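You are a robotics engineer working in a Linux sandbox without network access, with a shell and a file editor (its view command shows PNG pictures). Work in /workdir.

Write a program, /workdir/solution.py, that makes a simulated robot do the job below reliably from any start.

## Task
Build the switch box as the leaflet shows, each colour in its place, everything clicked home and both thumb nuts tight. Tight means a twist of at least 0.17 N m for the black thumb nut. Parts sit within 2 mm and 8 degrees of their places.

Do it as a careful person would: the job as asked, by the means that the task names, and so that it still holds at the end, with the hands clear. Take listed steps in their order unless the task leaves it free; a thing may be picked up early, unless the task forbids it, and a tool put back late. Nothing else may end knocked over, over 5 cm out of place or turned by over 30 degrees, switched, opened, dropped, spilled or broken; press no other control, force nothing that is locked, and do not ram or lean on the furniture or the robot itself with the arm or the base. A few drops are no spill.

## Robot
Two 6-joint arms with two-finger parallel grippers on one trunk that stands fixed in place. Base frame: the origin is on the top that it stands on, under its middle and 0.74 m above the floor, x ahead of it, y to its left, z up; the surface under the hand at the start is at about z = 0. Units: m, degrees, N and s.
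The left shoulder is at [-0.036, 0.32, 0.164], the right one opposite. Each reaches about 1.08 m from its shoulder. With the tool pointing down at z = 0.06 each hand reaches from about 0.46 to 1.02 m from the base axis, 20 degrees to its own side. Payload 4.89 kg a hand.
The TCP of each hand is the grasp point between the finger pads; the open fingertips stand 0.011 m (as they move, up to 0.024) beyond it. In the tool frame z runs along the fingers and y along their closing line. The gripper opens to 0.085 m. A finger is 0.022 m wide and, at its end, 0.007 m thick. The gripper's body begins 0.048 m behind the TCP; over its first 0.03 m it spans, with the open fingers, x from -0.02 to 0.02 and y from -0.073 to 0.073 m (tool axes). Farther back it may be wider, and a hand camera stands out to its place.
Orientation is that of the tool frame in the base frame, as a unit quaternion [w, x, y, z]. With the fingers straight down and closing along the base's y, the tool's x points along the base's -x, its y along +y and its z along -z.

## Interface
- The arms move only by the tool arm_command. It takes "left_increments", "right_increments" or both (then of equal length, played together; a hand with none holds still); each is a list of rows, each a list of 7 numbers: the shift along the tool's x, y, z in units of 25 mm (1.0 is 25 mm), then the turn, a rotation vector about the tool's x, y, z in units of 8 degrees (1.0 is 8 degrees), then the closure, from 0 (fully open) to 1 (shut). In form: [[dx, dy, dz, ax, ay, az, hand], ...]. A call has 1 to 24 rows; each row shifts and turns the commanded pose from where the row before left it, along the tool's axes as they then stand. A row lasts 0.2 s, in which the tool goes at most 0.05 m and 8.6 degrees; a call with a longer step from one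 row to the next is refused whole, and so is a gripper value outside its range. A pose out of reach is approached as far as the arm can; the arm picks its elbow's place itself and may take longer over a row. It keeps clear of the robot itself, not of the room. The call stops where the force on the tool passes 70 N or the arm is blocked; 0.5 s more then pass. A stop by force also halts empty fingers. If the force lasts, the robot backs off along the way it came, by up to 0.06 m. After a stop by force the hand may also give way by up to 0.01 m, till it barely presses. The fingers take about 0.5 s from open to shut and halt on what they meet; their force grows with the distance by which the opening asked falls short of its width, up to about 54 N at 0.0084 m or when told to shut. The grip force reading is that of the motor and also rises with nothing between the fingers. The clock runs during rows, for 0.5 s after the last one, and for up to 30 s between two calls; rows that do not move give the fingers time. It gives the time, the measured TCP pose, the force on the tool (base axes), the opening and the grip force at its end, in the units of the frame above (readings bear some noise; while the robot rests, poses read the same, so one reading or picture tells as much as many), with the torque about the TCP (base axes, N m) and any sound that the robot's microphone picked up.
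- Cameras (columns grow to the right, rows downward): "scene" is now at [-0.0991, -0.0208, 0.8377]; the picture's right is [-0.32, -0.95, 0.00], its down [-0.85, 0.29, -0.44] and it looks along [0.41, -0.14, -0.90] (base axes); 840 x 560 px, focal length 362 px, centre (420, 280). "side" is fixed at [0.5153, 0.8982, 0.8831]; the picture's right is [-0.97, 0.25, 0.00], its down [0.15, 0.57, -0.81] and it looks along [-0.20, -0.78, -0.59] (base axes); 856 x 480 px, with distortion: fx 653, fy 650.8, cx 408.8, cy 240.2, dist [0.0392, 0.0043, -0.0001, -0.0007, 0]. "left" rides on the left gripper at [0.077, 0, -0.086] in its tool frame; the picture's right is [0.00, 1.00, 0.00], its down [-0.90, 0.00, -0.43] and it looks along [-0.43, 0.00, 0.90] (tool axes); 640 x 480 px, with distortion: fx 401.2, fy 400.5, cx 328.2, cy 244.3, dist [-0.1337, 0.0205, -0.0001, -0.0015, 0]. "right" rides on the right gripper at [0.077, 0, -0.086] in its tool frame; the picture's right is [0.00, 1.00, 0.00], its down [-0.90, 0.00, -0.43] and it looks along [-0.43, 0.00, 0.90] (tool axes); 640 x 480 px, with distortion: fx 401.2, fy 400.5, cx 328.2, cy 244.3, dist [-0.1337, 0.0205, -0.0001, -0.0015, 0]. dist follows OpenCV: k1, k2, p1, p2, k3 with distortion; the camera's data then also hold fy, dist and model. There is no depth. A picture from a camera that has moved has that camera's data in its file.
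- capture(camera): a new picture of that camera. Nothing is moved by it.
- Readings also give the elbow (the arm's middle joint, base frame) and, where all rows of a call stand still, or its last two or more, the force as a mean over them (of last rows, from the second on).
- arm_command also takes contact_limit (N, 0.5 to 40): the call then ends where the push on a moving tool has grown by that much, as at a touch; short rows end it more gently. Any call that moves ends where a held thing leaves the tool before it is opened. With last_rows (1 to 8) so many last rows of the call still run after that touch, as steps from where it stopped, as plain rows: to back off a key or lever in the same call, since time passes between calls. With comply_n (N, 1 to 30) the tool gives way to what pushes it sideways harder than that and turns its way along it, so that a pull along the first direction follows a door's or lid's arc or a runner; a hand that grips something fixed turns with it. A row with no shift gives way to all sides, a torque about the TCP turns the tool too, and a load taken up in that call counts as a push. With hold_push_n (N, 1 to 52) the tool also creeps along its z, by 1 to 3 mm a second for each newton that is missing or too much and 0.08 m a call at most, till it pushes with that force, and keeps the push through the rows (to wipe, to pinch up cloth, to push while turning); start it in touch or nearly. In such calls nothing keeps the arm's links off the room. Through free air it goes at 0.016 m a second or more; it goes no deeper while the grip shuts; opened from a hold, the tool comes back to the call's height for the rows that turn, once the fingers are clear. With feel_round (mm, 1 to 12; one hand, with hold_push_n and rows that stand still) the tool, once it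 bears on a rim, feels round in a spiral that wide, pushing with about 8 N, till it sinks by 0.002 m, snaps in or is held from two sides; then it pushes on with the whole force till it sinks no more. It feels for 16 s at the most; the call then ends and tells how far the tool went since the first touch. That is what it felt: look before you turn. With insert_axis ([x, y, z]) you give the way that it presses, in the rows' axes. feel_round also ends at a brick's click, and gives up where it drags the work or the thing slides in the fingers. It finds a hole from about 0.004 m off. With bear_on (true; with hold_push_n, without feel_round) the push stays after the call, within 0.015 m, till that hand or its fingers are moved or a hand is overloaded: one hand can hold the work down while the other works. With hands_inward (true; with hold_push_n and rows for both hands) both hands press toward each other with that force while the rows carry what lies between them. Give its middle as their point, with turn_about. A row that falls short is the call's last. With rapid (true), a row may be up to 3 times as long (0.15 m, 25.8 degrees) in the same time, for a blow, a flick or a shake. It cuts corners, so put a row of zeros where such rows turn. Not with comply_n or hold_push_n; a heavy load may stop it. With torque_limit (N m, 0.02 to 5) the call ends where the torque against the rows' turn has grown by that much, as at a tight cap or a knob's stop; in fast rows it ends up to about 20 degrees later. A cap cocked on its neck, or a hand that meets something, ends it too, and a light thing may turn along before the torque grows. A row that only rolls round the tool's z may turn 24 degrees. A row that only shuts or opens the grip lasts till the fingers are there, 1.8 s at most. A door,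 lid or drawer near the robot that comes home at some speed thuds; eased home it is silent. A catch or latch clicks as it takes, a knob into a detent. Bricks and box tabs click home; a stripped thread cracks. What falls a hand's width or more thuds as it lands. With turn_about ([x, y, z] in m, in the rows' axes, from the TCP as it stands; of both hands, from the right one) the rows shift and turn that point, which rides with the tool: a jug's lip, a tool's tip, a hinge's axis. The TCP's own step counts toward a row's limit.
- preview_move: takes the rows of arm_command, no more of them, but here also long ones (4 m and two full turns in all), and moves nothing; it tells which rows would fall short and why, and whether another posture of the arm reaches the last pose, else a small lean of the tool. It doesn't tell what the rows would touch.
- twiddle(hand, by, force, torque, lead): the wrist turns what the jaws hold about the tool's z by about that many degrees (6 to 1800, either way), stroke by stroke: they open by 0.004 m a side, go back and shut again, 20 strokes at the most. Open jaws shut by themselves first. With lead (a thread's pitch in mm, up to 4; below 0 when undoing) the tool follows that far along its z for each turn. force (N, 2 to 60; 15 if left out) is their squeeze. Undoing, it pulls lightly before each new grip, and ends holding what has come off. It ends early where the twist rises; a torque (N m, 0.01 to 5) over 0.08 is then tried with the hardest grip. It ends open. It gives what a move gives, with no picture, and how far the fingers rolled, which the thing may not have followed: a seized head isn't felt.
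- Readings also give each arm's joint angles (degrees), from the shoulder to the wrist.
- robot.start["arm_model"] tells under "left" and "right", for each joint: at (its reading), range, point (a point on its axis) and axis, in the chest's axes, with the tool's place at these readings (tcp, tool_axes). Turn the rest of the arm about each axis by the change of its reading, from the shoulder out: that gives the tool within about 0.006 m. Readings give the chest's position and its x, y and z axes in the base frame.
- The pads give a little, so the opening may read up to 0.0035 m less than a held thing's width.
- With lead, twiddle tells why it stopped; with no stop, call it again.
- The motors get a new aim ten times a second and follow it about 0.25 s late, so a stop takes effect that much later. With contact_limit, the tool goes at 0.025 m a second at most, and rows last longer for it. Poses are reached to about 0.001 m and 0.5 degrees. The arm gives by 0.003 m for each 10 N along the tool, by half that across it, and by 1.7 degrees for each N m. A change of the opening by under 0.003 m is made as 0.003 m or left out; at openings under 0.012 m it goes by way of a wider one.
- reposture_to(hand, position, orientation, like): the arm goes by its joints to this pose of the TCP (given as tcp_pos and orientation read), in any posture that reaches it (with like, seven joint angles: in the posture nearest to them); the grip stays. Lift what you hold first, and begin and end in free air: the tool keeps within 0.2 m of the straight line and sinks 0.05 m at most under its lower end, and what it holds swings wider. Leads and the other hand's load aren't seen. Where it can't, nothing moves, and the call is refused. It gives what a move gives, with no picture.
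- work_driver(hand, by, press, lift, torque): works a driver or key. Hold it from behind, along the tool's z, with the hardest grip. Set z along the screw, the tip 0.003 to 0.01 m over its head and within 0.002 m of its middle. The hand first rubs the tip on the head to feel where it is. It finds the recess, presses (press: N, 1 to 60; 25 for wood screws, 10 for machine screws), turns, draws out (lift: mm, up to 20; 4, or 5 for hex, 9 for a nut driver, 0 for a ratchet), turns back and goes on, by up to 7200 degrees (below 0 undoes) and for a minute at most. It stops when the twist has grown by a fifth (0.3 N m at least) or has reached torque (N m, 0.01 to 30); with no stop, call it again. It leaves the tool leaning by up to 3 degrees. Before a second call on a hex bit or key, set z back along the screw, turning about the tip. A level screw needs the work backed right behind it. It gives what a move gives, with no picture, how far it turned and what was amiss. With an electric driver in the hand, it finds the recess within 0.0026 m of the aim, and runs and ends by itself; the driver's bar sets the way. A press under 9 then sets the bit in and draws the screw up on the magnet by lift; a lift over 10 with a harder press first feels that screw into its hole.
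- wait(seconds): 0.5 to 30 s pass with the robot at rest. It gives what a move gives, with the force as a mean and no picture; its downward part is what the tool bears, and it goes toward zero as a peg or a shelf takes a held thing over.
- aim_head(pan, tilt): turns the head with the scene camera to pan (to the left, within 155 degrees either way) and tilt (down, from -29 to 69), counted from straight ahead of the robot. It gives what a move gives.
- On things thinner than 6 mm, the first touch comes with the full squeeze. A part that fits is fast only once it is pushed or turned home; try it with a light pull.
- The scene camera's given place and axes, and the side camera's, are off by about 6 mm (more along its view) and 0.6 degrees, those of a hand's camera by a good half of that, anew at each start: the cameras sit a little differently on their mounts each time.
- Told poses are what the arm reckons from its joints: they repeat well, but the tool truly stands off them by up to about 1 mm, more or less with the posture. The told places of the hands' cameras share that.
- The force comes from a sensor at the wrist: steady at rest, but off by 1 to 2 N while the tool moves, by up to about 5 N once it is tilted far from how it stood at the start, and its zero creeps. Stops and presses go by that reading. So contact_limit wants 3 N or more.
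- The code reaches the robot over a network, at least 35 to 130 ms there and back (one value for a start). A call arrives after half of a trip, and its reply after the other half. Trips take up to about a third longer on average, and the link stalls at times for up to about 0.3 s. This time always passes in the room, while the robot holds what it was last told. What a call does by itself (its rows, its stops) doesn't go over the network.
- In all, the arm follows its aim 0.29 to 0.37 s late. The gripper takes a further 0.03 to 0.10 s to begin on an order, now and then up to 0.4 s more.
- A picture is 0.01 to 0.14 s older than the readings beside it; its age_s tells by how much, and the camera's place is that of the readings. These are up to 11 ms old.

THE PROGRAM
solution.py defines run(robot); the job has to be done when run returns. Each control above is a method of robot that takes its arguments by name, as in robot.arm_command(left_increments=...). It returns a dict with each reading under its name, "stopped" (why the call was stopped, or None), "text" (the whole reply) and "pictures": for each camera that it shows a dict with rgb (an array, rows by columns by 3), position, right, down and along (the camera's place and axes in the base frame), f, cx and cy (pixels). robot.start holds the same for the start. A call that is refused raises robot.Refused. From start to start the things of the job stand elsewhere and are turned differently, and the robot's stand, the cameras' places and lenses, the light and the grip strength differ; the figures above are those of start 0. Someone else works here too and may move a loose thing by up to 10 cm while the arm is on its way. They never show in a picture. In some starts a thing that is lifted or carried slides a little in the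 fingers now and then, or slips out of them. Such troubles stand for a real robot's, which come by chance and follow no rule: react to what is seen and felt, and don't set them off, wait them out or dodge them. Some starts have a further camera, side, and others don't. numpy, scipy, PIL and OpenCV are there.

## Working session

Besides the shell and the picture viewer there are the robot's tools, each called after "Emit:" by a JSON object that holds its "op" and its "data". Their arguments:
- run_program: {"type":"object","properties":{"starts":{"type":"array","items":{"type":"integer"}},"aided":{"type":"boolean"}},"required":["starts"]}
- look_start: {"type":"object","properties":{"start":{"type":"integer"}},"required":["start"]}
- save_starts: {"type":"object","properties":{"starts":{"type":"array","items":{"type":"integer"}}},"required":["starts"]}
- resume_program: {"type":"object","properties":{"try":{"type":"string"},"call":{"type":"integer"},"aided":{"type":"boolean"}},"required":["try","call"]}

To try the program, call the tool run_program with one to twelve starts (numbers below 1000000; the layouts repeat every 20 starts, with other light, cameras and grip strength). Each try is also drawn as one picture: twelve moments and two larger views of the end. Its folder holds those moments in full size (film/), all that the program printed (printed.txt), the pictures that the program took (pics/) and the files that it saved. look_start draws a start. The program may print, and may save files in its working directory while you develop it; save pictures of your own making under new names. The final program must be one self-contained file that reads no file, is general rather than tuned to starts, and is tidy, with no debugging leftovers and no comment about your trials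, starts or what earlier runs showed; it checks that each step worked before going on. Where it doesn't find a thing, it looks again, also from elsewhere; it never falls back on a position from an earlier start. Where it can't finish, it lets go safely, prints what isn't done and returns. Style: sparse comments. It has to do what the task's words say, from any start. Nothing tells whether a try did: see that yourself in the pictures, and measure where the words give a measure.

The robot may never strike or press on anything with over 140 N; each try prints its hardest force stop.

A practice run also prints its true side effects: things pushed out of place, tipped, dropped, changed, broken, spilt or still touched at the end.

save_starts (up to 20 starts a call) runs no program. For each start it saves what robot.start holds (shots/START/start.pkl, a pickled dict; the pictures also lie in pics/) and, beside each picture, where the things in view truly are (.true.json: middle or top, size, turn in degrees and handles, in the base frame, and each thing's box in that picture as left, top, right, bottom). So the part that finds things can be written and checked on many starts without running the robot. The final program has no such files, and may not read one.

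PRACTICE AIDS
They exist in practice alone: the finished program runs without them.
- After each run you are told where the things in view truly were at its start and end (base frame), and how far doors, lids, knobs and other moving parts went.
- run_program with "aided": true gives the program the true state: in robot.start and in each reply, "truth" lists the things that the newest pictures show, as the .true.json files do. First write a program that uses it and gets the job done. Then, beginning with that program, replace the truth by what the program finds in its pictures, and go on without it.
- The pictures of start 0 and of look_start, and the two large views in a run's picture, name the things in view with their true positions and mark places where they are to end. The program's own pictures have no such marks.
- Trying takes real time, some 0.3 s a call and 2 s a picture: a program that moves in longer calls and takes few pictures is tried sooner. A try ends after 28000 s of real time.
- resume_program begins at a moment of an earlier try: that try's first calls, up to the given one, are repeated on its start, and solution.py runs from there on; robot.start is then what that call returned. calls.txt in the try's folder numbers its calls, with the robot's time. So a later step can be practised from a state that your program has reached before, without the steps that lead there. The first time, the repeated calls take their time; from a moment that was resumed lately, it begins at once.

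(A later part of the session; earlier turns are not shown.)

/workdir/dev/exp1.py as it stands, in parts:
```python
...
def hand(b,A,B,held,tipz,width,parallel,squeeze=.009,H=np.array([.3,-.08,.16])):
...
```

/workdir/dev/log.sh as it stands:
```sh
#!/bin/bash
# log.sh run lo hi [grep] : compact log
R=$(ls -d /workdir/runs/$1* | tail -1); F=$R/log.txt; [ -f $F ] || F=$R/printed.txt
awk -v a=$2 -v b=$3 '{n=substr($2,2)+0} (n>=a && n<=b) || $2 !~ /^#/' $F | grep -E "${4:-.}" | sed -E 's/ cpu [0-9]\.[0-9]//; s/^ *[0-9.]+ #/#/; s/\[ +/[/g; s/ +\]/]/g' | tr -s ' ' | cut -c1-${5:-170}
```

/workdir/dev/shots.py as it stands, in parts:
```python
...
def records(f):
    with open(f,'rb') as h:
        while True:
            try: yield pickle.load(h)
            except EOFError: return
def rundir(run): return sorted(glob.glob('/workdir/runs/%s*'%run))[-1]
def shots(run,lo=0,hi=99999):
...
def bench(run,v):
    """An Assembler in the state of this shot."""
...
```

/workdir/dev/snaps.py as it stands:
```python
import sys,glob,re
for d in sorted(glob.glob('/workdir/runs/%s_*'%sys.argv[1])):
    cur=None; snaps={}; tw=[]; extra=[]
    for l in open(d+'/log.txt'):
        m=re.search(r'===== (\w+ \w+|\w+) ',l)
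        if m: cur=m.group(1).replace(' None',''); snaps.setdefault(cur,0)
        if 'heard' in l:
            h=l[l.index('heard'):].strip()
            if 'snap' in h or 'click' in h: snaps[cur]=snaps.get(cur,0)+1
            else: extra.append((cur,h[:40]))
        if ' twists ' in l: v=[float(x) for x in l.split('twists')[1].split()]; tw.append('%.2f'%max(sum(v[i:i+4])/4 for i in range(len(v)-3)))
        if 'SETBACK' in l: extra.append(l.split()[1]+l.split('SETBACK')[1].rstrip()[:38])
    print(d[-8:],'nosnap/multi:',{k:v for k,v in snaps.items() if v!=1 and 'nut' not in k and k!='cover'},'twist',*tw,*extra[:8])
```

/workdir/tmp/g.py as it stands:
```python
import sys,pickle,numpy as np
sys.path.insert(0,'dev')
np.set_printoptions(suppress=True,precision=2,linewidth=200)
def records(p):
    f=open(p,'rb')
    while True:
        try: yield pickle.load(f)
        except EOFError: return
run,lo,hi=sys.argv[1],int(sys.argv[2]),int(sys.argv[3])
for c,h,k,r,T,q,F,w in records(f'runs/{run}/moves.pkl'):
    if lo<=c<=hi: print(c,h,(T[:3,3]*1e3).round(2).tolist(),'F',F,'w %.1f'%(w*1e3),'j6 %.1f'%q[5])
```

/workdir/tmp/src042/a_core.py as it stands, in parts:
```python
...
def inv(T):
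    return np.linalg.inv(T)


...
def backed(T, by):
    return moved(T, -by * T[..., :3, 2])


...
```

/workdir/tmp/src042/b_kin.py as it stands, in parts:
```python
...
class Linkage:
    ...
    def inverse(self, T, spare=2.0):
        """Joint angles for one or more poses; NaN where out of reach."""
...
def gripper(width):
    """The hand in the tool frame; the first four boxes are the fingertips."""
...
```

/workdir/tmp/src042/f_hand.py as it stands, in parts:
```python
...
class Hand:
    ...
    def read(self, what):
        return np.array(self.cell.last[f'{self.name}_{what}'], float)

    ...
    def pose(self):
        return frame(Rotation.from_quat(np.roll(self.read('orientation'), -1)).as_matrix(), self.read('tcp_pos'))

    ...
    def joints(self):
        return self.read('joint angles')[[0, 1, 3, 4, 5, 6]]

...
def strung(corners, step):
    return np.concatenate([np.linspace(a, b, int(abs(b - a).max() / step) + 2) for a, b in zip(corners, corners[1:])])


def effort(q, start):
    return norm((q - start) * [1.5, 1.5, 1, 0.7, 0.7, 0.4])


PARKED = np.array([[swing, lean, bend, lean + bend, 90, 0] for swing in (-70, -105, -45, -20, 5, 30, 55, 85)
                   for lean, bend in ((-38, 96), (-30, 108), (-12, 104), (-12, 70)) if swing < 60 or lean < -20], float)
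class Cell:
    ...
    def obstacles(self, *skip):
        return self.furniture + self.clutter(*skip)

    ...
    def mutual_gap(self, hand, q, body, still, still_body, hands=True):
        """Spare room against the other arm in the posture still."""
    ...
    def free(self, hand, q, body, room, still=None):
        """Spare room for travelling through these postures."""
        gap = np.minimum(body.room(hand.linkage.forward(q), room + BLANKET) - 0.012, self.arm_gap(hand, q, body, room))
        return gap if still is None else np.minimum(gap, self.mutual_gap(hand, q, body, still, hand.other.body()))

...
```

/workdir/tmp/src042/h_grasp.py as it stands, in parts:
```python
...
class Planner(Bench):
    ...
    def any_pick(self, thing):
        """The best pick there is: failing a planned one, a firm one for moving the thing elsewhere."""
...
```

Emit:
{"op": "run_program", "data": {"starts": [117,119,110,101,102,103,104,106,107,108,111,120]}}

```text
start 117: the program ran to its end; ended at 1884 s after 1041 calls; force stops 0; side effects: none; picture: runs/042_start117/film.png
truly, at the start (base frame, m): steel chassis middle [0.239, 0.137, 0.036], turned -8.0 degrees; grey cover middle [0.314, 0.302, 0.028], turned -134.0 degrees; brown blade fuse middle [0.434, -0.249, 0.002], turned -106.0 degrees; red blade fuse middle [0.3, 0.044, 0.002], turned 85.0 degrees; blue blade fuse middle [0.31, -0.063, 0.002], turned 127.0 degrees; yellow blade fuse middle [0.239, -0.065, 0.002], turned 12.0 degrees; plug-in relay middle [0.312, -0.385, 0.008], turned -40.0 degrees; black thumb nut middle [0.187, -0.391, 0.008], turned -129.0 degrees; black thumb nut middle [0.266, -0.199, 0.021], turned -129.0 degrees; panel voltmeter middle [0.388, -0.282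, 0.011], turned -76.0 degrees; red rocker switch middle [0.062, -0.207, 0.007], turned 108.0 degrees; green rocker switch middle [0.311, -0.129, 0.022], turned 0.0 degrees; yellow rocker switch middle [0.154, -0.043, 0.007], turned 57.0 degrees; blue rocker switch middle [0.139, -0.116, 0.007], turned -74.0 degrees; red pilot lamp middle [0.119, -0.327, 0.006], turned -15.0 degrees; green pilot lamp middle [0.236, 0.053, 0.006], turned -118.0 degrees
truly, at the end (base frame, m): steel chassis middle [0.239, 0.143, 0.036], turned -11.0 degrees; grey cover middle [0.239, 0.143, 0.033], turned -11.0 degrees; brown blade fuse middle [0.3, 0.131, 0.017], turned -11.0 degrees; red blade fuse middle [0.253, 0.14, 0.017], turned -11.0 degrees; blue blade fuse middle [0.23, 0.145, 0.017], turned -11.0 degrees; yellow blade fuse middle [0.277, 0.136, 0.017], turned -11.0 degrees; black thumb nut middle [0.144, 0.162, 0.069], turned 4.0 degrees; black thumb nut middle [0.335, 0.124, 0.069], turned -170.0 degrees; panel voltmeter middle [0.188, 0.154, 0.055], turned -12.0 degrees; red rocker switch middle [0.233, 0.135, 0.055], turned -12.0 degrees; green rocker switch middle [0.257, 0.13, 0.055], turned -12.0 degrees; yellow rocker switch middle [0.28, 0.126, 0.055], turned -12.0 degrees; blue rocker switch middle [0.304, 0.121, 0.055], turned -11.0 degrees; red pilot lamp middle [0.238, 0.161, 0.058], turned -97.0 degrees; green pilot lamp middle [0.262, 0.156, 0.058], turned 167.0 degrees; yellow pilot lamp middle [0.285, 0.151, 0.058], turned -106.0 degrees
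relay: it sits badly in the hand
blue rocker: it slipped out of the fingers
red lamp: arm_command was refused: row 1 steps farther than a row can; nothing moved
The switch box is built.

start 119: the program ran to its end; ended at 1981 s after 1066 calls; force stops 0; side effects: none; picture: runs/042_start119/film.png
truly, at the start (base frame, m): steel chassis middle [0.305, 0.04, 0.036], turned -90.0 degrees; grey cover middle [0.319, 0.251, 0.028], turned 158.0 degrees; brown blade fuse middle [0.376, 0.133, 0.002], turned -40.0 degrees; red blade fuse middle [0.207, -0.274, 0.002], turned 90.0 degrees; blue blade fuse middle [0.444, -0.276, 0.002], turned -80.0 degrees; yellow blade fuse middle [0.467, -0.23, 0.002], turned -72.0 degrees; plug-in relay middle [0.363, -0.396, 0.008], turned -44.0 degrees; black thumb nut middle [0.422, -0.341, 0.008], turned 4.0 degrees; black thumb nut middle [0.409, -0.101, 0.008], turned 8.0 degrees; panel voltmeter middle [0.188, -0.346, 0.011], turned -95.0 degrees; red rocker switch middle [0.413, 0.033, 0.007], turned 173.0 degrees; green rocker switch middle [0.462, 0.101, 0.007], turned 134.0 degrees; yellow rocker switch middle [0.374, -0.028, 0.007], turned 115.0 degrees; blue rocker switch middle [0.163, -0.205, 0.007], turned 98.0 degrees; red pilot lamp middle [0.267, -0.36, 0.006], turned -69.0 degrees; green pilot lamp middle [0.429, -0.169, 0.006], turned 168.0 degrees
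truly, at the end (base frame, m): steel chassis middle [0.3, 0.032, 0.036], turned -91.0 degrees; grey cover middle [0.299, 0.032, 0.033], turned -91.0 degrees; brown blade fuse middle [0.299, -0.03, 0.017], turned 89.0 degrees; plug-in relay middle [0.301, 0.084, 0.023], turned -91.0 degrees; black thumb nut middle [0.301, 0.129, 0.069], turned -83.0 degrees; black thumb nut middle [0.299, -0.065, 0.069], turned 80.0 degrees; panel voltmeter middle [0.3, 0.084, 0.055], turned -90.0 degrees; red rocker switch middle [0.29, 0.036, 0.055], turned -91.0 degrees; green rocker switch middle [0.29, 0.012, 0.055], turned -91.0 degrees; yellow rocker switch middle [0.29, -0.012, 0.055], turned -91.0 degrees; blue rocker switch middle [0.29, -0.036, 0.055], turned -91.0 degrees; red pilot lamp middle [0.316, 0.035, 0.058], turned -105.0 degrees; green pilot lamp middle [0.316, 0.011, 0.058], turned 5.0 degrees; yellow pilot lamp middle [0.316, -0.013, 0.058], turned 93.0 degrees; blue pilot lamp middle [0.316, -0.037, 0.058], turned 175.0 degrees; cover carton middle [0.64, -0.41, 0.06], turned -93.0 degrees
cover: it does not go down
green rocker: it slipped out of the fingers
green rocker: no clear way
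green rocker: no clear way
red lamp: it slipped out of the fingers
The switch box is built.

start 110: the program ran to its end; ended at 1749 s after 922 calls; force stops 0; side effects: none; picture: runs/042_start110/film.png
truly, at the start (base frame, m): steel chassis middle [0.399, 0.019, 0.036], turned -96.0 degrees; grey cover middle [0.199, 0.184, 0.028], turned 154.0 degrees; brown blade fuse middle [0.257, -0.078, 0.002], turned 108.0 degrees; red blade fuse middle [0.328, 0.019, 0.002], turned 24.0 degrees; blue blade fuse middle [0.093, -0.151, 0.002], turned -88.0 degrees; yellow blade fuse middle [0.306, -0.375, 0.002], turned -136.0 degrees; black thumb nut middle [0.402, -0.201, 0.008], turned 82.0 degrees; panel voltmeter middle [0.417, -0.312, 0.011], turned 165.0 degrees; red rocker switch middle [0.433, -0.373, 0.007], turned 22.0 degrees; green rocker switch middle [0.473, -0.124, 0.007], turned 163.0 degrees; yellow rocker switch middle [0.141, -0.194, 0.007], turned 164.0 degrees; blue rocker switch middle [0.317, -0.092, 0.007], turned 124.0 degrees; red pilot lamp middle [0.516, -0.237, 0.006], turned -7.0 degrees; green pilot lamp middle [0.251, 0.064, 0.006], turned -161.0 degrees; yellow pilot lamp middle [0.192, 0.048, 0.006], turned 174.0 degrees; blue pilot lamp middle [0.401, -0.145, 0.006], turned 92.0 degrees
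truly, at the end (base frame, m): steel chassis middle [0.396, 0.016, 0.036], turned -96.0 degrees; grey cover middle [0.396, 0.017, 0.033], turned -96.0 degrees; brown blade fuse middle [0.389, -0.045, 0.017], turned -96.0 degrees; red blade fuse middle [0.394, 0.002, 0.017], turned -96.0 degrees; blue blade fuse middle [0.397, 0.026, 0.017], turned -96.0 degrees; black thumb nut middle [0.406, 0.113, 0.069], turned 82.0 degrees; black thumb nut middle [0.385, -0.08, 0.069], turned 80.0 degrees; panel voltmeter middle [0.402, 0.069, 0.055], turned -96.0 degrees; red rocker switch middle [0.388, 0.022, 0.055], turned -96.0 degrees; green rocker switch middle [0.385, -0.002, 0.055], turned -96.0 degrees; yellow rocker switch middle [0.382, -0.026, 0.055], turned -96.0 degrees; blue rocker switch middle [0.38, -0.05, 0.055], turned -97.0 degrees; red pilot lamp middle [0.413, 0.019, 0.058], turned 171.0 degrees; green pilot lamp middle [0.411, -0.005, 0.058], turned 70.0 degrees; yellow pilot lamp middle [0.408, -0.029, 0.058], turned -177.0 degrees; blue pilot lamp middle [0.406, -0.052, 0.058], turned -62.0 degrees
The switch box is built.

start 101: the program ran to its end; ended at 1728 s after 984 calls; force stops 0; side effects: none; picture: runs/042_start101/film.png
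truly, at the start (base frame, m): steel chassis middle [0.221, 0.018, 0.036], turned -13.0 degrees; grey cover middle [0.254, 0.214, 0.028], turned 9.0 degrees; brown blade fuse middle [0.503, -0.182, 0.002], turned -173.0 degrees; red blade fuse middle [0.36, -0.175, 0.002], turned -61.0 degrees; blue blade fuse middle [0.128, -0.271, 0.002], turned 152.0 degrees; yellow blade fuse middle [0.167, -0.318, 0.002], turned 86.0 degrees; plug-in relay middle [0.425, -0.059, 0.008], turned 178.0 degrees; black thumb nut middle [0.16, -0.227, 0.008], turned -19.0 degrees; black thumb nut middle [0.182, -0.163, 0.008], turned 134.0 degrees; panel voltmeter middle [0.299, -0.257, 0.024], turned -50.0 degrees; red rocker switch middle [0.407, -0.112, 0.007], turned 159.0 degrees; green rocker switch middle [0.347, -0.333, 0.007], turned 142.0 degrees; yellow rocker switch middle [0.268, -0.359, 0.007], turned 83.0 degrees; blue rocker switch middle [0.357, -0.081, 0.007], turned -10.0 degrees; red pilot lamp middle [0.231, -0.064, 0.006], turned 32.0 degrees; green pilot lamp middle [0.071, -0.228, 0.006], turned -23.0 degrees
truly, at the end (base frame, m): steel chassis middle [0.222, 0.021, 0.036], turned -15.0 degrees; grey cover middle [0.223, 0.021, 0.033], turned -15.0 degrees; brown blade fuse middle [0.282, 0.006, 0.017], turned -15.0 degrees; red blade fuse middle [0.236, 0.018, 0.017], turned -15.0 degrees; blue blade fuse middle [0.213, 0.024, 0.017], turned 165.0 degrees; yellow blade fuse middle [0.259, 0.012, 0.017], turned -15.0 degrees; plug-in relay middle [0.172, 0.035, 0.023], turned -15.0 degrees; black thumb nut middle [0.129, 0.046, 0.069], turned 42.0 degrees; black thumb nut middle [0.316, -0.003, 0.069], turned 59.0 degrees; panel voltmeter middle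 [0.173, 0.034, 0.055], turned -14.0 degrees; red rocker switch middle [0.217, 0.013, 0.055], turned -15.0 degrees; green rocker switch middle [0.24, 0.007, 0.055], turned -15.0 degrees; yellow rocker switch middle [0.263, 0.001, 0.055], turned -14.0 degrees; blue rocker switch middle [0.286, -0.005, 0.055], turned -15.0 degrees; red pilot lamp middle [0.223, 0.038, 0.058], turned 107.0 degrees; green pilot lamp middle [0.247, 0.032, 0.058], turned 163.0 degrees
blue fuse: it slipped out of the fingers
red fuse: it slipped out of the fingers
The switch box is built.

start 102: the program ran to its end; ended at 1585 s after 857 calls; force stops 0; side effects: none; picture: runs/042_start102/film.png
truly, at the start (base frame, m): steel chassis middle [0.305, 0.14, 0.036], turned -90.0 degrees; grey cover middle [0.302, 0.463, 0.028], turned 115.0 degrees; brown blade fuse middle [0.373, 0.008, 0.002], turned -37.0 degrees; red blade fuse middle [0.362, 0.131, 0.002], turned 25.0 degrees; blue blade fuse middle [0.37, -0.292, 0.002], turned 60.0 degrees; yellow blade fuse middle [0.136, -0.111, 0.002], turned -131.0 degrees; plug-in relay middle [0.437, -0.028, 0.008], turned -103.0 degrees; black thumb nut middle [0.178, 0.052, 0.008], turned 33.0 degrees; black thumb nut middle [0.222, -0.11, 0.008], turned 36.0 degrees; panel voltmeter middle [0.309, -0.043, 0.024], turned -171.0 degrees; red rocker switch middle [0.133, -0.185, 0.007], turned -87.0 degrees; green rocker switch middle [0.409, 0.175, 0.007], turned 24.0 degrees; yellow rocker switch middle [0.068, 0.061, 0.007], turned -97.0 degrees; blue rocker switch middle [0.434, 0.236, 0.007], turned -104.0 degrees; red pilot lamp middle [0.456, 0.182, 0.006], turned -1.0 degrees; green pilot lamp middle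 [0.18, 0.149, 0.006], turned 92.0 degrees
truly, at the end (base frame, m): steel chassis middle [0.302, 0.136, 0.036], turned -90.0 degrees; grey cover middle [0.302, 0.136, 0.033], turned -90.0 degrees; brown blade fuse middle [0.302, 0.074, 0.017], turned -90.0 degrees; red blade fuse middle [0.302, 0.122, 0.017], turned -90.0 degrees; plug-in relay middle [0.302, 0.188, 0.023], turned -90.0 degrees; black thumb nut middle [0.302, 0.039, 0.069], turned 35.0 degrees; black thumb nut middle [0.302, 0.233, 0.069], turned 65.0 degrees; panel voltmeter middle [0.302, 0.188, 0.055], turned -90.0 degrees; red rocker switch middle [0.293, 0.14, 0.055], turned -90.0 degrees; green rocker switch middle [0.293, 0.116, 0.055], turned -91.0 degrees; yellow rocker switch middle [0.293, 0.092, 0.055], turned -90.0 degrees; blue rocker switch middle [0.292, 0.068, 0.055], turned -91.0 degrees; red pilot lamp middle [0.319, 0.14, 0.058], turned -84.0 degrees; green pilot lamp middle [0.319, 0.116, 0.058], turned 101.0 degrees; yellow pilot lamp middle [0.319, 0.092, 0.058], turned 86.0 degrees; blue pilot lamp middle [0.318, 0.068, 0.058], turned -169.0 degrees
The switch box is built.

start 103: the program ran to its end; ended at 1511 s after 825 calls; force stops 0; side effects: none; picture: runs/042_start103/film.png
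truly, at the start (base frame, m): steel chassis middle [0.375, 0.188, 0.036], turned 83.0 degrees; grey cover middle [0.252, 0.445, 0.028], turned 93.0 degrees; brown blade fuse middle [0.181, -0.249, 0.002], turned 23.0 degrees; red blade fuse middle [0.274, 0.041, 0.002], turned 13.0 degrees; blue blade fuse middle [0.35, 0.027, 0.002], turned 65.0 degrees; yellow blade fuse middle [0.202, -0.21, 0.002], turned 98.0 degrees; plug-in relay middle [0.089, -0.148, 0.008], turned -99.0 degrees; black thumb nut middle [0.422, -0.133, 0.008], turned -99.0 degrees; black thumb nut middle [0.455, -0.027, 0.008], turned 9.0 degrees; panel voltmeter middle [0.18, -0.057, 0.011], turned 110.0 degrees; red rocker switch middle [0.481, -0.102, 0.007], turned 121.0 degrees; green rocker switch middle [0.453, -0.229, 0.007], turned 106.0 degrees; yellow rocker switch middle [0.25, 0.092, 0.007], turned -158.0 degrees; blue rocker switch middle [0.237, 0.001, 0.007], turned 174.0 degrees; red pilot lamp middle [0.508, 0.013, 0.006], turned -19.0 degrees; green pilot lamp middle [0.454, 0.106, 0.006], turned 168.0 degrees
truly, at the end (base frame, m): steel chassis middle [0.372, 0.191, 0.036], turned 82.0 degrees; grey cover middle [0.372, 0.192, 0.033], turned 82.0 degrees; red blade fuse middle [0.374, 0.205, 0.017], turned 82.0 degrees; blue blade fuse middle [0.37, 0.181, 0.017], turned 82.0 degrees; plug-in relay middle [0.365, 0.139, 0.023], turned 82.0 degrees; black thumb nut middle [0.386, 0.287, 0.069], turned -76.0 degrees; black thumb nut middle [0.358, 0.095, 0.069], turned 108.0 degrees; panel voltmeter middle [0.365, 0.14, 0.055], turned 82.0 degrees; red rocker switch middle [0.381, 0.186, 0.055], turned 82.0 degrees; green rocker switch middle [0.384, 0.21, 0.055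], turned 82.0 degrees; yellow rocker switch middle [0.387, 0.234, 0.055], turned 81.0 degrees; blue rocker switch middle [0.391, 0.258, 0.055], turned 82.0 degrees; red pilot lamp middle [0.355, 0.19, 0.058], turned 172.0 degrees; green pilot lamp middle [0.358, 0.214, 0.058], turned 14.0 degrees; yellow pilot lamp middle [0.361, 0.237, 0.058], turned -178.0 degrees; blue pilot lamp middle [0.365, 0.261, 0.058], turned -87.0 degrees
The switch box is built.

start 104: the program ran to its end; ended at 1402 s after 816 calls; force stops 0; side effects: none; picture: runs/042_start104/film.png
truly, at the start (base frame, m): steel chassis middle [0.238, 0.132, 0.036], turned -170.0 degrees; grey cover middle [0.27, 0.323, 0.028], turned 177.0 degrees; brown blade fuse middle [0.391, -0.036, 0.002], turned -33.0 degrees; red blade fuse middle [0.471, -0.043, 0.002], turned 40.0 degrees; blue blade fuse middle [0.258, 0.024, 0.002], turned 57.0 degrees; yellow blade fuse middle [0.335, -0.022, 0.002], turned -123.0 degrees; plug-in relay middle [0.465, -0.116, 0.008], turned -33.0 degrees; black thumb nut middle [0.433, -0.295, 0.008], turned 9.0 degrees; black thumb nut middle [0.425, -0.353, 0.008], turned 83.0 degrees; panel voltmeter middle [0.203, -0.226, 0.011], turned 113.0 degrees; red rocker switch middle [0.418, 0.146, 0.007], turned -10.0 degrees; green rocker switch middle [0.273, -0.079, 0.007], turned -141.0 degrees; yellow rocker switch middle [0.373, -0.421, 0.007], turned 70.0 degrees; blue rocker switch middle [0.155, -0.051, 0.007], turned 103.0 degrees; red pilot lamp middle [0.463, 0.016, 0.006], turned 37.0 degrees; green pilot lamp middle [0.288, -0.036, 0.006], turned -171.0 degrees
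truly, at the end (base frame, m): steel chassis middle [0.233, 0.13, 0.036], turned -169.0 degrees; grey cover middle [0.232, 0.13, 0.033], turned -170.0 degrees; brown blade fuse middle [0.172, 0.119, 0.017], turned -169.0 degrees; red blade fuse middle [0.219, 0.128, 0.017], turned -169.0 degrees; blue blade fuse middle [0.243, 0.132, 0.017], turned -169.0 degrees; yellow blade fuse middle [0.196, 0.123, 0.017], turned -169.0 degrees; plug-in relay middle [0.284, 0.14, 0.023], turned -169.0 degrees; black thumb nut middle [0.138, 0.112, 0.069], turned 139.0 degrees; black thumb nut middle [0.328, 0.148, 0.069], turned 23.0 degrees; panel voltmeter middle [0.284, 0.139, 0.055], turned -169.0 degrees; red rocker switch middle [0.235, 0.14, 0.055], turned -170.0 degrees; green rocker switch middle [0.211, 0.135, 0.055], turned -170.0 degrees; yellow rocker switch middle [0.187, 0.131, 0.055], turned -170.0 degrees; blue rocker switch middle [0.164, 0.127, 0.055], turned -170.0 degrees; red pilot lamp middle [0.239, 0.114, 0.058], turned -74.0 degrees; green pilot lamp middle [0.216, 0.11, 0.058], turned -175.0 degrees
The switch box is built.

start 106: the program ran to its end; ended at 1444 s after 838 calls; force stops 0; side effects: none; picture: runs/042_start106/film.png
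truly, at the start (base frame, m): steel chassis middle [0.207, 0.084, 0.036], turned 41.0 degrees; grey cover middle [0.208, 0.275, 0.028], turned -171.0 degrees; brown blade fuse middle [0.364, 0.006, 0.002], turned 104.0 degrees; red blade fuse middle [0.416, 0.034, 0.002], turned 66.0 degrees; blue blade fuse middle [0.201, -0.261, 0.002], turned -177.0 degrees; yellow blade fuse middle [0.367, -0.392, 0.002], turned -120.0 degrees; plug-in relay middle [0.523, -0.198, 0.008], turned 88.0 degrees; black thumb nut middle [0.208, -0.184, 0.008], turned 9.0 degrees; black thumb nut middle [0.32, -0.102, 0.008], turned -54.0 degrees; panel voltmeter middle [0.328, -0.179, 0.024], turned 38.0 degrees; red rocker switch middle [0.312, -0.403, 0.007], turned 80.0 degrees; green rocker switch middle [0.429, -0.275, 0.007], turned 123.0 degrees; yellow rocker switch middle [0.356, 0.056, 0.007], turned -92.0 degrees; blue rocker switch middle [0.428, -0.118, 0.007], turned -30.0 degrees; red pilot lamp middle [0.475, -0.179, 0.006], turned -62.0 degrees; green pilot lamp middle [0.46, -0.363, 0.006], turned -58.0 degrees
truly, at the end (base frame, m): steel chassis middle [0.205, 0.085, 0.036], turned 40.0 degrees; grey cover middle [0.205, 0.084, 0.033], turned 40.0 degrees; brown blade fuse middle [0.253, 0.125, 0.017], turned 40.0 degrees; red blade fuse middle [0.216, 0.094, 0.017], turned 40.0 degrees; yellow blade fuse middle [0.235, 0.109, 0.017], turned 40.0 degrees; black thumb nut middle [0.13, 0.023, 0.069], turned -86.0 degrees; black thumb nut middle [0.28, 0.147, 0.069], turned -108.0 degrees; panel voltmeter middle [0.165, 0.051, 0.055], turned 40.0 degrees; red rocker switch middle [0.208, 0.074, 0.055], turned 40.0 degrees; green rocker switch middle [0.226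, 0.09, 0.055], turned 40.0 degrees; yellow rocker switch middle [0.245, 0.105, 0.055], turned 39.0 degrees; blue rocker switch middle [0.263, 0.12, 0.055], turned 39.0 degrees; red pilot lamp middle [0.191, 0.095, 0.058], turned 33.0 degrees; green pilot lamp middle [0.21, 0.11, 0.058], turned -143.0 degrees; yellow pilot lamp middle [0.228, 0.125, 0.058], turned -143.0 degrees; blue pilot lamp middle [0.247, 0.14, 0.058], turned -143.0 degrees
meter: it sits badly in the hand
The switch box is built.

start 107: the program ran to its end; ended at 1620 s after 913 calls; force stops 0; side effects: none; picture: runs/042_start107/film.png
truly, at the start (base frame, m): steel chassis middle [0.252, 0.184, 0.036], turned -169.0 degrees; grey cover middle [0.364, 0.415, 0.028], turned -14.0 degrees; brown blade fuse middle [0.455, -0.005, 0.002], turned -48.0 degrees; red blade fuse middle [0.236, -0.247, 0.002], turned -17.0 degrees; blue blade fuse middle [0.525, -0.199, 0.002], turned -77.0 degrees; yellow blade fuse middle [0.443, 0.128, 0.002], turned -101.0 degrees; plug-in relay middle [0.361, 0.089, 0.008], turned -20.0 degrees; black thumb nut middle [0.436, -0.159, 0.008], turned -99.0 degrees; black thumb nut middle [0.458, 0.071, 0.008], turned 47.0 degrees; panel voltmeter middle [0.381, -0.29, 0.011], turned -162.0 degrees; red rocker switch middle [0.172, -0.012, 0.007], turned 34.0 degrees; green rocker switch middle [0.448, -0.054, 0.007], turned -81.0 degrees; yellow rocker switch middle [0.303, 0.046, 0.007], turned 87.0 degrees; blue rocker switch middle [0.245, -0.013, 0.007], turned -19.0 degrees; red pilot lamp middle [0.253, -0.294, 0.006], turned 114.0 degrees; green pilot lamp middle [0.2, 0.056, 0.006], turned 140.0 degrees
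truly, at the end (base frame, m): steel chassis middle [0.251, 0.181, 0.036], turned -169.0 degrees; grey cover middle [0.251, 0.181, 0.033], turned -169.0 degrees; red blade fuse middle [0.237, 0.178, 0.017], turned -169.0 degrees; blue blade fuse middle [0.261, 0.183, 0.017], turned -169.0 degrees; plug-in relay middle [0.302, 0.191, 0.023], turned -169.0 degrees; black thumb nut middle [0.156, 0.163, 0.069], turned -65.0 degrees; black thumb nut middle [0.346, 0.199, 0.069], turned -81.0 degrees; panel voltmeter middle [0.302, 0.191, 0.055], turned -169.0 degrees; red rocker switch middle [0.253, 0.191, 0.055], turned -169.0 degrees; green rocker switch middle [0.23, 0.186, 0.055], turned -169.0 degrees; yellow rocker switch middle [0.206, 0.182, 0.055], turned -170.0 degrees; blue rocker switch middle [0.183, 0.177, 0.055], turned -171.0 degrees; red pilot lamp middle [0.258, 0.165, 0.058], turned 100.0 degrees; green pilot lamp middle [0.235, 0.161, 0.058], turned 97.0 degrees; yellow pilot lamp middle [0.211, 0.156, 0.058], turned -175.0 degrees; blue pilot lamp middle [0.188, 0.152, 0.058], turned -169.0 degrees
The switch box is built.

start 108: the program ran to its end; ended at 1563 s after 862 calls; force stops 0; side effects: none; picture: runs/042_start108/film.png
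truly, at the start (base frame, m): steel chassis middle [0.235, 0.114, 0.036], turned 178.0 degrees; grey cover middle [0.35, 0.325, 0.028], turned -161.0 degrees; brown blade fuse middle [0.14, -0.072, 0.002], turned -71.0 degrees; red blade fuse middle [0.434, 0.067, 0.002], turned -111.0 degrees; blue blade fuse middle [0.331, -0.353, 0.002], turned -79.0 degrees; yellow blade fuse middle [0.247, 0.208, 0.002], turned 57.0 degrees; plug-in relay middle [0.345, -0.02, 0.008], turned -33.0 degrees; black thumb nut middle [0.202, -0.007, 0.008], turned -7.0 degrees; black thumb nut middle [0.245, -0.073, 0.01], turned -129.0 degrees; panel voltmeter middle [0.466, -0.008, 0.011], turned 137.0 degrees; red rocker switch middle [0.329, 0.039, 0.007], turned 174.0 degrees; green rocker switch middle [0.176, -0.293, 0.007], turned -7.0 degrees; yellow rocker switch middle [0.24, -0.236, 0.01], turned 177.0 degrees; blue rocker switch middle [0.276, 0.019, 0.007], turned -7.0 degrees; red pilot lamp middle [0.31, 0.178, 0.006], turned 136.0 degrees; green pilot lamp middle [0.086, -0.047, 0.006], turned -134.0 degrees
truly, at the end (base frame, m): steel chassis middle [0.23, 0.111, 0.036], turned 178.0 degrees; grey cover middle [0.23, 0.111, 0.033], turned 178.0 degrees; brown blade fuse middle [0.168, 0.113, 0.018], turned 178.0 degrees; red blade fuse middle [0.216, 0.112, 0.017], turned 178.0 degrees; blue blade fuse middle [0.24, 0.11, 0.017], turned 178.0 degrees; yellow blade fuse middle [0.192, 0.113, 0.017], turned 178.0 degrees; plug-in relay middle [0.282, 0.109, 0.023], turned 178.0 degrees; black thumb nut middle [0.327, 0.108, 0.069], turned 25.0 degrees; black thumb nut middle [0.133, 0.114, 0.069], turned 113.0 degrees; panel voltmeter middle [0.282, 0.109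, 0.055], turned 178.0 degrees; red rocker switch middle [0.235, 0.12, 0.055], turned 178.0 degrees; green rocker switch middle [0.211, 0.12, 0.055], turned 178.0 degrees; yellow rocker switch middle [0.187, 0.121, 0.055], turned 178.0 degrees; blue rocker switch middle [0.163, 0.122, 0.055], turned 179.0 degrees; red pilot lamp middle [0.234, 0.094, 0.058], turned 86.0 degrees; green pilot lamp middle [0.21, 0.094, 0.058], turned 167.0 degrees
The switch box is built.

start 111: the program ran to its end; ended at 1678 s after 943 calls; force stops 0; side effects: none; picture: runs/042_start111/film.png
truly, at the start (base frame, m): steel chassis middle [0.34, 0.168, 0.036], turned 130.0 degrees; grey cover middle [0.362, 0.423, 0.028], turned 7.0 degrees; brown blade fuse middle [0.219, -0.412, 0.002], turned -66.0 degrees; red blade fuse middle [0.21, -0.329, 0.002], turned -72.0 degrees; blue blade fuse middle [0.335, -0.085, 0.002], turned -73.0 degrees; yellow blade fuse middle [0.266, -0.037, 0.002], turned -159.0 degrees; plug-in relay middle [0.463, -0.023, 0.008], turned -70.0 degrees; black thumb nut middle [0.374, 0.016, 0.008], turned 1.0 degrees; black thumb nut middle [0.266, -0.372, 0.008], turned 82.0 degrees; panel voltmeter middle [0.304, -0.277, 0.024], turned 129.0 degrees; red rocker switch middle [0.169, 0.147, 0.007], turned 160.0 degrees; green rocker switch middle [0.196, -0.027, 0.007], turned 68.0 degrees; yellow rocker switch middle [0.295, 0.01, 0.007], turned 160.0 degrees; blue rocker switch middle [0.47, -0.332, 0.007], turned 165.0 degrees; red pilot lamp middle [0.162, -0.246, 0.006], turned 65.0 degrees; green pilot lamp middle [0.451, -0.197, 0.006], turned -74.0 degrees
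truly, at the end (base frame, m): steel chassis middle [0.333, 0.168, 0.036], turned 129.0 degrees; grey cover middle [0.333, 0.167, 0.033], turned 129.0 degrees; brown blade fuse middle [0.294, 0.217, 0.017], turned 129.0 degrees; red blade fuse middle [0.324, 0.179, 0.017], turned 129.0 degrees; blue blade fuse middle [0.339, 0.16, 0.017], turned 129.0 degrees; yellow blade fuse middle [0.309, 0.198, 0.017], turned 129.0 degrees; plug-in relay middle [0.366, 0.128, 0.023], turned 129.0 degrees; black thumb nut middle [0.273, 0.244, 0.069], turned -73.0 degrees; black thumb nut middle [0.394, 0.093, 0.069], turned -28.0 degrees; panel voltmeter middle [0.366, 0.127, 0.055], turned 129.0 degrees; red rocker switch middle [0.343, 0.17, 0.055], turned 128.0 degrees; green rocker switch middle [0.328, 0.189, 0.055], turned 128.0 degrees; yellow rocker switch middle [0.313, 0.207, 0.055], turned 129.0 degrees; blue rocker switch middle [0.298, 0.226, 0.055], turned 129.0 degrees; red pilot lamp middle [0.322, 0.154, 0.058], turned -136.0 degrees; green pilot lamp middle [0.307, 0.172, 0.058], turned -52.0 degrees
The switch box is built.

start 120: the program ran to its end; ended at 1641 s after 888 calls; force stops 0; side effects: none; picture: runs/042_start120/film.png
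truly, at the start (base frame, m): steel chassis middle [0.348, -0.152, 0.036], turned 95.0 degrees; grey cover middle [0.208, 0.186, 0.028], turned 56.0 degrees; brown blade fuse middle [0.256, -0.612, 0.002], turned -174.0 degrees; red blade fuse middle [0.099, -0.58, 0.002], turned 72.0 degrees; blue blade fuse middle [0.19, -0.147, 0.002], turned -35.0 degrees; yellow blade fuse middle [0.275, -0.128, 0.002], turned 130.0 degrees; plug-in relay middle [0.504, -0.44, 0.008], turned -92.0 degrees; black thumb nut middle [0.263, -0.336, 0.021], turned -103.0 degrees; black thumb nut middle [0.403, -0.574, 0.008], turned -20.0 degrees; panel voltmeter middle [0.226, -0.518, 0.011], turned 97.0 degrees; red rocker switch middle [0.422, -0.267, 0.007], turned 27.0 degrees; green rocker switch middle [0.439, -0.495, 0.007], turned 70.0 degrees; yellow rocker switch middle [0.184, -0.358, 0.007], turned -17.0 degrees; blue rocker switch middle [0.228, -0.209, 0.007], turned -36.0 degrees; red pilot lamp middle [0.26, -0.051, 0.006], turned 26.0 degrees; green pilot lamp middle [0.573, -0.389, 0.006], turned 137.0 degrees
truly, at the end (base frame, m): steel chassis middle [0.344, -0.149, 0.036], turned 95.0 degrees; grey cover middle [0.344, -0.149, 0.033], turned 95.0 degrees; brown blade fuse middle [0.339, -0.087, 0.017], turned 95.0 degrees; red blade fuse middle [0.343, -0.135, 0.017], turned 95.0 degrees; blue blade fuse middle [0.345, -0.159, 0.017], turned 95.0 degrees; yellow blade fuse middle [0.341, -0.111, 0.017], turned 95.0 degrees; plug-in relay middle [0.348, -0.201, 0.023], turned 95.0 degrees; black thumb nut middle [0.336, -0.052, 0.069], turned 0.0 degrees; black thumb nut middle [0.352, -0.246, 0.069], turned -95.0 degrees; panel voltmeter middle [0.348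, -0.201, 0.055], turned 95.0 degrees; red rocker switch middle [0.353, -0.152, 0.055], turned 95.0 degrees; green rocker switch middle [0.351, -0.128, 0.055], turned 95.0 degrees; yellow rocker switch middle [0.349, -0.104, 0.055], turned 95.0 degrees; blue rocker switch middle [0.347, -0.08, 0.055], turned 95.0 degrees; red pilot lamp middle [0.327, -0.154, 0.058], turned -81.0 degrees; green pilot lamp middle [0.325, -0.13, 0.058], turned -81.0 degrees
brown fuse: it sits badly in the hand
The switch box is built.
```

```bash
cd /workdir; python3 dev/snaps.py 042 | cut -c1-330; n=$(grep -m1 'was refused' runs/042_start117/log.txt | cut -d' ' -f1 | tr -d '#'); dev/log.sh 042_start117 $((n-30)) $((n+25)) . 190 | head -40
```

```text
start101 nosnap/multi: {} twist 0.32 0.33 #53 blue fuse it slipped out of the finge #123 red fuse it slipped out of the finger
start102 nosnap/multi: {} twist 0.29 0.28
start103 nosnap/multi: {} twist 0.32 0.35
start104 nosnap/multi: {} twist 0.29 0.31
start106 nosnap/multi: {} twist 0.29 0.33 #418 meter it sits badly in the hand
start107 nosnap/multi: {} twist 0.30 0.32
start108 nosnap/multi: {} twist 0.30 0.28
start110 nosnap/multi: {} twist 0.33 0.28
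start111 nosnap/multi: {} twist 0.33 0.35
start117 nosnap/multi: {} twist 0.32 0.30 #263 relay it sits badly in the hand ('blue rocker', 'heard: thud') #713 blue rocker it slipped out of the fin #874 red lamp arm_command was refused: row
start119 nosnap/multi: {} twist 0.33 0.37 #350 cover it does not go down ('green rocker', 'heard: thud') #660 green rocker it slipped out of the fi #685 green rocker no clear way #715 green rocker no clear way #897 red lamp it slipped out of the finger
start120 nosnap/multi: {} twist 0.34 0.30 #227 brown fuse it sits badly in the handbash: 1651.9: arithmetic syntax error: invalid arithmetic operator (error token is ".9")
```

```bash
cd /workdir; for p in 'cover it does not' 'no clear way'; do n=$(grep -m1 "SETBACK.*$p" runs/042_start119/log.txt | cut -d' ' -f1 | tr -d '#'); dev/log.sh 042_start119 $((n-42)) $((n+32)) . 170 | head -48; echo; done
```

```text
#19 calibrate -> 0.842

bash: 1382.7: arithmetic syntax error: invalid arithmetic operator (error token is ".7")
```

```bash
cd /workdir; dev/log.sh 042_start117 845 900 . 170 | head -34; python3 tmp/g.py 042_start117 864 877 | cut -c1-150; echo; dev/log.sh 042_start119 320 385 . 170 | head -40
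```

```text
#845 left 9.88 side [0.35 -0.17] F [0. 0. 0.4]
#845 enter left blue rocker -> True
#848 bear 0.8:-0(0,0) -0.3:0(0,-0) -0.4:0(0,-0)
#857 ! heard: snap
#858 bear 7.2:0(0,-0) 3.6:2(-0,-0) 3.2:11(-2,1) 3.0:19(-1,-1) 2.0:27(-0,0)* 2.3:2(0,1)
#858 press left blue rocker -> True
#859 ===== red lamp [120. -328. 6.]
#859 any_pick red lamp -> pick left w9.5 o14.5 tilt55 p[2.7 0. 33.7]
#863 spot rlamp 0.40
#863 any_pick red lamp -> pick left w9.5 o14.5 tilt55 p[1.8 0. 32.5]
#866 spot rlamp 0.39
#866 confirm True merit 0.40 0.37 change [-0. -0.3 -0.1] at [119.9 -327.3 6.] low 0.0 up [-1. -0. 0.1]
#872 lift 23.7 28.0:-0(-0,0) 28.0:-0(-0,0)
#872 pick_up red lamp -> left
#873 gauge left 1 merit 0.45 change [-0.11 0.57 0.38 -1.57 -0.42 1.36] w 10.1
#873 suits left red lamp -> False
#874 drive left TROUBLE arm_command was refused: row 1 steps farther than a row can; nothing moved
#874 hand_over left red lamp TROUBLE arm_command was refused: row 1 steps farther than a row can; nothing moved
#874 SETBACK red lamp arm_command was refused: row 1 steps farther than a row can; nothing moved
#876 recover red lamp -> None
#876 ===== red lamp [120. -327. 6.]
#877 gauge left 1 merit 0.49 change [0.01 0.03 0.02 -0.06 0.35 0.05] w 10.1
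#877 suits left red lamp -> False
#882 gauge left 2 merit 0.55 change [0.01 -0.08 0.04 -0.26 -1.4 0.22] w 10.1
#887 hand_over left red lamp -> True
#888 gauge right 1 merit 0.47 change [-0.32 -0.17 -0.08 0.65 -0.29 0.] w 10.8
#892 register 0.79 [-0.61 0.29 0.79 -0. -0.01 -0.15]
#892 gauge right 1 merit 0.46 change [1.06 -0.11 -1.6 0.42 -1.88 0.01] w 10.8
#896 register 0.80 [0.12 0.12 0.01 0.08 0.06 0.04]
#896 register 0.75 [0.81 0.05 -0.91 -0.3 0.31 0.08]
#896 gauge right 2 merit 0.43 change [-0.77 -0. 1.22 -0.24 0.34 -0.01] w 10.8
#900 left 15.49 side [0.17 0.06] F [-0.3 0.1 -0.2]
864 right [106.7, -122.0, 372.0] F [-0.1  0.7  0.1] w 85.3 j6 -71.8
865 left [179.7, -342.2, 48.5] F [ 0.7  1.2 -0.5] w 14.0 j6 30.9
867 left [167.8, -339.8, 41.2] F [ 0.9  1.3 -0.6] w 14.0 j6 31.5
868 left [148.6, -334.5, 27.1] F [ 0.9  1.2 -0.9] w 14.0 j6 32.4
869 left [143.6, -333.8, 23.7] F [ 1.   1.2 -1. ] w 14.0 j6 32.9
870 left [143.6, -333.8, 23.7] F [ 1.   1.2 -0.9] w 10.1 j6 32.9
871 left [143.8, -333.5, 28.0] F [ 0.7  1.7 -1.1] w 10.1 j6 32.9
872 left [143.8, -333.6, 28.0] F [ 0.9  1.4 -1.1] w 10.1 j6 32.9
875 left [146.4, -333.6, 23.6] F [0.3 1.8 0.1] w 10.1 j6 32.7
876 right [107.9, -122.9, 422.1] F [ 0.   1.  -1.1] w 85.3 j6 -72.1

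#320 gauge right 1 merit 0.63 change [-0.01 0.06 -0.01 -0.06 -0. 0.] w 55.9
#326 register 0.73 [0.83 -0.32 -0.35 -0.09 -0.14 0.14]
#326 register 0.63 [0.97 -1.05 -0.15 0.04 -0.23 0.12]
#326 gauge right 2 merit 0.76 change [-1. -0.36 0.35 0.25 -0.17 0.19] w 55.9
#330 left 9.16 side [0.21 -0.03] F [0.8 -0.2 -0.2]
#330 enter right cover -> True
#334 bear 12.1:10(-2,-5) 12.0:16(-0,1) 12.0:17(3,1) 12.0:-1(1,2)
#340 bear 9.4:9(-2,-4) 9.3:14(1,1) 9.2:17(3,0) 9.1:0(-0,-2)
#344 bear 8.9:17(-1,0) 8.9:-2(1,2)
#349 bear 8.4:10(-2,-3) 8.4:23(-3,-0) 8.4:1(-1,-3)
#349 shuffle_down right -> False
#350 SETBACK cover it does not go down
#350 recover cover -> None
#350 ===== cover [319. 250. 28.]
#351 gauge right 1 merit 0.63 change [1.53 0.35 4.64 -0.22 1.35 0.15] w 55.9
#351 suits right cover -> False
#351 meeting right cover -> None
#351 hand_over right cover -> False
#357 put_down right -> None
#357 any_pick cover -> pick right w56.0 o81.0 tilt0 p[0. 0. 56.]
#359 any_pick cover -> pick right w56.0 o81.0 tilt0 p[0. 0. 56.]
#361 confirm True merit 0.80 0.57 change [0. -0. 0.1] at [110.2 124. 28.4] low 0.1 up [0. 0. 1.]
#367 lift 56.2 67.6:-2(1,-0) 107.7:-1(0,-0)
#367 pick_up cover -> right
#368 gauge right 1 merit 0.66 change [-0.25 0.11 0.09 -0.48 0.05 0.08] w 55.9
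#374 register 0.71 [4.27 -2.62 -0.24 -0.09 -0.19 -0.58]
#375 gauge right 1 merit 0.64 change [0.01 0.04 -0.04 -0.03 -0.04 -0.01] w 55.9
#381 register 0.68 [0.09 0.23 -0.14 0.03 0.04 0.05]
#381 register 0.74 [-1.53 0.21 0.4 0.06 0.31 -0.09]
#381 gauge right 2 merit 0.76 change [0.16 0.53 0.3 0.4 0.02 0.08] w 55.9
#385 left 9.48 side [-0.28 -0.61] F [-0.2 -1.3 -0.8]
#385 enter right cover -> True
```

```bash
cd /workdir; dev/log.sh 042_start119 655 745 . 190 | head -60
```

```text
#658 lift 25.0 37.6:-3(2,-1) 77.2:-2(1,-0)
#658 pick_up green rocker -> right
#659 gauge right 1 merit 0.44 change [-0.54 -0.06 0.61 -0.61 4.61 -0.46] w 18.4
#659 suits right green rocker -> False
#660 ! stopped in row 13 (right hand): the held thing left the tool; the commanded pose is now the measured one heard: thud
#660 drive right TROUBLE it slipped out of the fingers
#660 hand_over right green rocker TROUBLE it slipped out of the fingers
#660 SETBACK green rocker it slipped out of the fingers
#665 register 0.94 [-0.57 1.68 -0.41 0.36 0.04 0.08]
#665 spot grocker 0.29
#667 spot grocker 0.43
#667 search green rocker -> None
#667 recover green rocker -> None
#667 ===== green rocker [227. 314. 11.]
#667 any_pick green rocker -> pick right w12.3 o23.3 tilt2 p[19.4 0. 16.6]
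#667 step_aside left -> False cpu 10.2
#670 unwind right -> None
#670 drive right -> False
#673 unwind right -> None
#673 drive right -> False
#676 unwind right -> None
#676 drive right -> False
#676 step_aside left -> False
#678 spot grocker 0.39
#678 any_pick green rocker -> pick right w12.3 o23.3 tilt2 p[-18.6 -0. 14.5]
#678 step_aside left -> False
#678 step_aside left -> False cpu 10.0
#682 unwind right -> None
#682 drive right -> False
#685 unwind right -> None
#685 drive right -> False
#685 pick_up green rocker TROUBLE no clear way
#685 SETBACK green rocker no clear way
#685 step_aside left -> False
#688 register 0.84 [0.67 1.95 -0.39 0.33 -0.08 0.15]
#688 spot grocker 0.42
#690 spot grocker 0.45
#690 search green rocker -> None cpu 11.8
#690 recover green rocker -> None cpu 11.8
#690 ===== green rocker [227. 314. 10.]
#690 any_pick green rocker -> pick right w12.3 o23.3 tilt1 p[20.4 0. 14.7]
#690 step_aside left -> False cpu 10.2
#694 unwind right -> None
#694 drive right -> False
#697 unwind right -> None
#697 drive right -> False
#700 unwind right -> None
#700 drive right -> False
#700 step_aside left -> False
#702 spot grocker 0.41
#702 any_pick green rocker -> pick right w12.3 o23.3 tilt1 p[20.3 0. 15.3]
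#702 step_aside left -> False
#705 unwind right -> None
#705 drive right -> False
#707 spot grocker 0.34
#707 confirm True merit 0.51 0.36 change [0.2 -0.2 -0.2] at [226.8 314.6 10.1] low 0.0 up [-0.01 -0.99 0.11]
#713 lift 26.7 38.6:-1(0,-1) 78.8:-1(-0,0)
#713 pick_up green rocker -> right cpu 30.0
#714 gauge right 1 merit 0.37 change [-0.07 -0. 0.31 0.41 -0.07 0.] w 12.4
#714 suits right green rocker -> False
```

```bash
cd /workdir; export OMP_NUM_THREADS=1 OPENBLAS_NUM_THREADS=1; sed -n 1,40p dev/trace.py | grep -n "moves" ; grep -E "^ *(871|872)\b" runs/042_start117/calls.txt | cut -c1-400; cat > tmp/t_aside.py <<'E'
exec(open('/workdir/dev/shots.py').read())
run='042_start119'
r=list(records(rundir('042_start117')+'/moves.pkl'))
for x in r:
    if (x['call'] if isinstance(x,dict) else x[0]) in (871,): print(str(x)[:900])
v=shots(run,667,667)[-1]; b=bench(run,v); L,R=b.hands; t=b.by['green rocker']
print(L.joints,R.joints,L.pose[:3,3],R.pose[:3,3])
p=b.any_pick(t); T=t.T@inv(p.grip); post=R.linkage.inverse(np.array([backed(T,.045),T])); print(p.hand.name,post)
body=gripper(.085)
for q in sorted(PARKED,key=lambda q:effort(q,L.joints)):
    q=q+[0,0,0,0,0,np.clip(L.joints[5],-150,150)]
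    g=b.mutual_gap(R,post,body,q,L.body(),False)
    print(q,(g*1e3).round(),'free now %.0f'%(1e3*b.free(L,q[None],L.body(),b.obstacles(),R.joints)[0]),'path %.0f'%(1e3*b.free(L,strung([L.joints,q],3),L.body(),b.obstacles(),R.joints).min()))
E
python3 tmp/t_aside.py
```

```text
5:MOVES=open('moves.pkl','wb'); LOG=open('log.txt','w')
871 1651.0 s arm_command
872 1651.9 s arm_command
(871, 'left', {'left_increments': [[0.13052049122759812, 5.346739712974724e-05, -0.0925440355233309, 1.81117159076492e-16, 3.9671369358054204e-16, 5.139323540489643e-17, 1.0], [0.13052049122759868, 5.346739712974724e-05, -0.0925440355233309, 1.81117159076492e-16, 3.9671369358054204e-16, 5.139323540489643e-17, 1.0], [0.13052049122759812, 5.346739713196769e-05, -0.09254403552333201, 1.81117159076492e-16, 3.9671369358054204e-16, 5.139323540489643e-17, 1.0]], 'contact_limit': 8}, None, array([[-0.56,  0.24, -0.79,  0.14],
       [ 0.14,  0.97,  0.2 , -0.33],
       [ 0.82,  0.  , -0.58,  0.03],
       [ 0.  ,  0.  ,  0.  ,  1.  ]]), array([62. , 65.5, 39.8, 61.9, 52.9, 32.9]), array([ 0.7,  1.7, -1.1]), 0.0101)
[-104.7  -11.6  104.1   92.3   89.8  -58.4] [  70.    29.2   93.1  137.1   95.3 -162.6] [0.09 0.85 0.32] [0.19 0.27 0.12]
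right [[ 67.82  42.82  71.86 114.64  89.99 -82.89]
 [ 67.82  45.72  73.9  119.58  89.99 -82.89]]
[-105.   -12.   104.    92.    90.   -58.4] [-24. -15.] free now 18 path 18
[-105.   -30.   108.    78.    90.   -58.4] [-83. -62.] free now -12 path -12
[-105.   -12.    70.    58.    90.   -58.4] [-24. -15.] free now 18 path 18
[-105.   -38.    96.    58.    90.   -58.4] [-106.  -85.] free now -33 path -33
[-70.  -12.  104.   92.   90.  -58.4] [-84. -86.] free now -32 path -32
[-70.  -30.  108.   78.   90.  -58.4] [-83. -86.] free now -85 path -85
[-70.  -12.   70.   58.   90.  -58.4] [-84. -86.] free now -32 path -32
[-70.  -38.   96.   58.   90.  -58.4] [-85. -86.] free now -109 path -109
[-45.  -12.  104.   92.   90.  -58.4] [-80. -85.] free now -75 path -75
[-45.  -30.  108.   78.   90.  -58.4] [-80. -85.] free now -75 path -76
[-45.  -12.   70.   58.   90.  -58.4] [-80. -85.] free now -75 path -75
[-45.  -38.   96.   58.   90.  -58.4] [-80. -85.] free now -75 path -88
[-20.  -12.  104.   92.   90.  -58.4] [-24. -23.] free now -65 path -86
[-20.  -30.  108.   78.   90.  -58.4] [-24. -23.] free now -65 path -86
[-20.  -12.   70.   58.   90.  -58.4] [-24. -23.] free now -65 path -86
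[-20.  -38.   96.   58.   90.  -58.4] [-24. -23.] free now -65 path -86
[  5.  -12.  104.   92.   90.  -58.4] [24. 24.] free now -18 path -86
[  5.  -30.  108.   78.   90.  -58.4] [ 3. 24.] free now -18 path -86
[  5.  -12.   70.   58.   90.  -58.4] [24. 24.] free now -18 path -86
[  5.  -38.   96.   58.   90.  -58.4] [24. 24.] free now -18 path -86
[ 30.  -12.  104.   92.   90.  -58.4] [-54. -38.] free now -28 path -86
[ 30.  -30.  108.   78.   90.  -58.4] [-27.   7.] free now -19 path -86
[ 30.  -12.   70.   58.   90.  -58.4] [42. 36.] free now 18 path -86
[ 30.  -38.   96.   58.   90.  -58.4] [42. 36.] free now 18 path -86
[ 55.  -12.  104.   92.   90.  -58.4] [-62. -68.] free now -65 path -86
[ 55.  -30.  108.   78.   90.  -58.4] [20. 33.] free now -27 path -86
[ 55.  -12.   70.   58.   90.  -58.4] [42. 36.] free now 18 path -86
[ 55.  -38.   96.   58.   90.  -58.4] [42. 36.] free now 18 path -86
[ 85.  -30.  108.   78.   90.  -58.4] [42. 36.] free now 18 path -86
[ 85.  -38.   96.   58.   90.  -58.4] [42. 36.] free now 18 path -86
```

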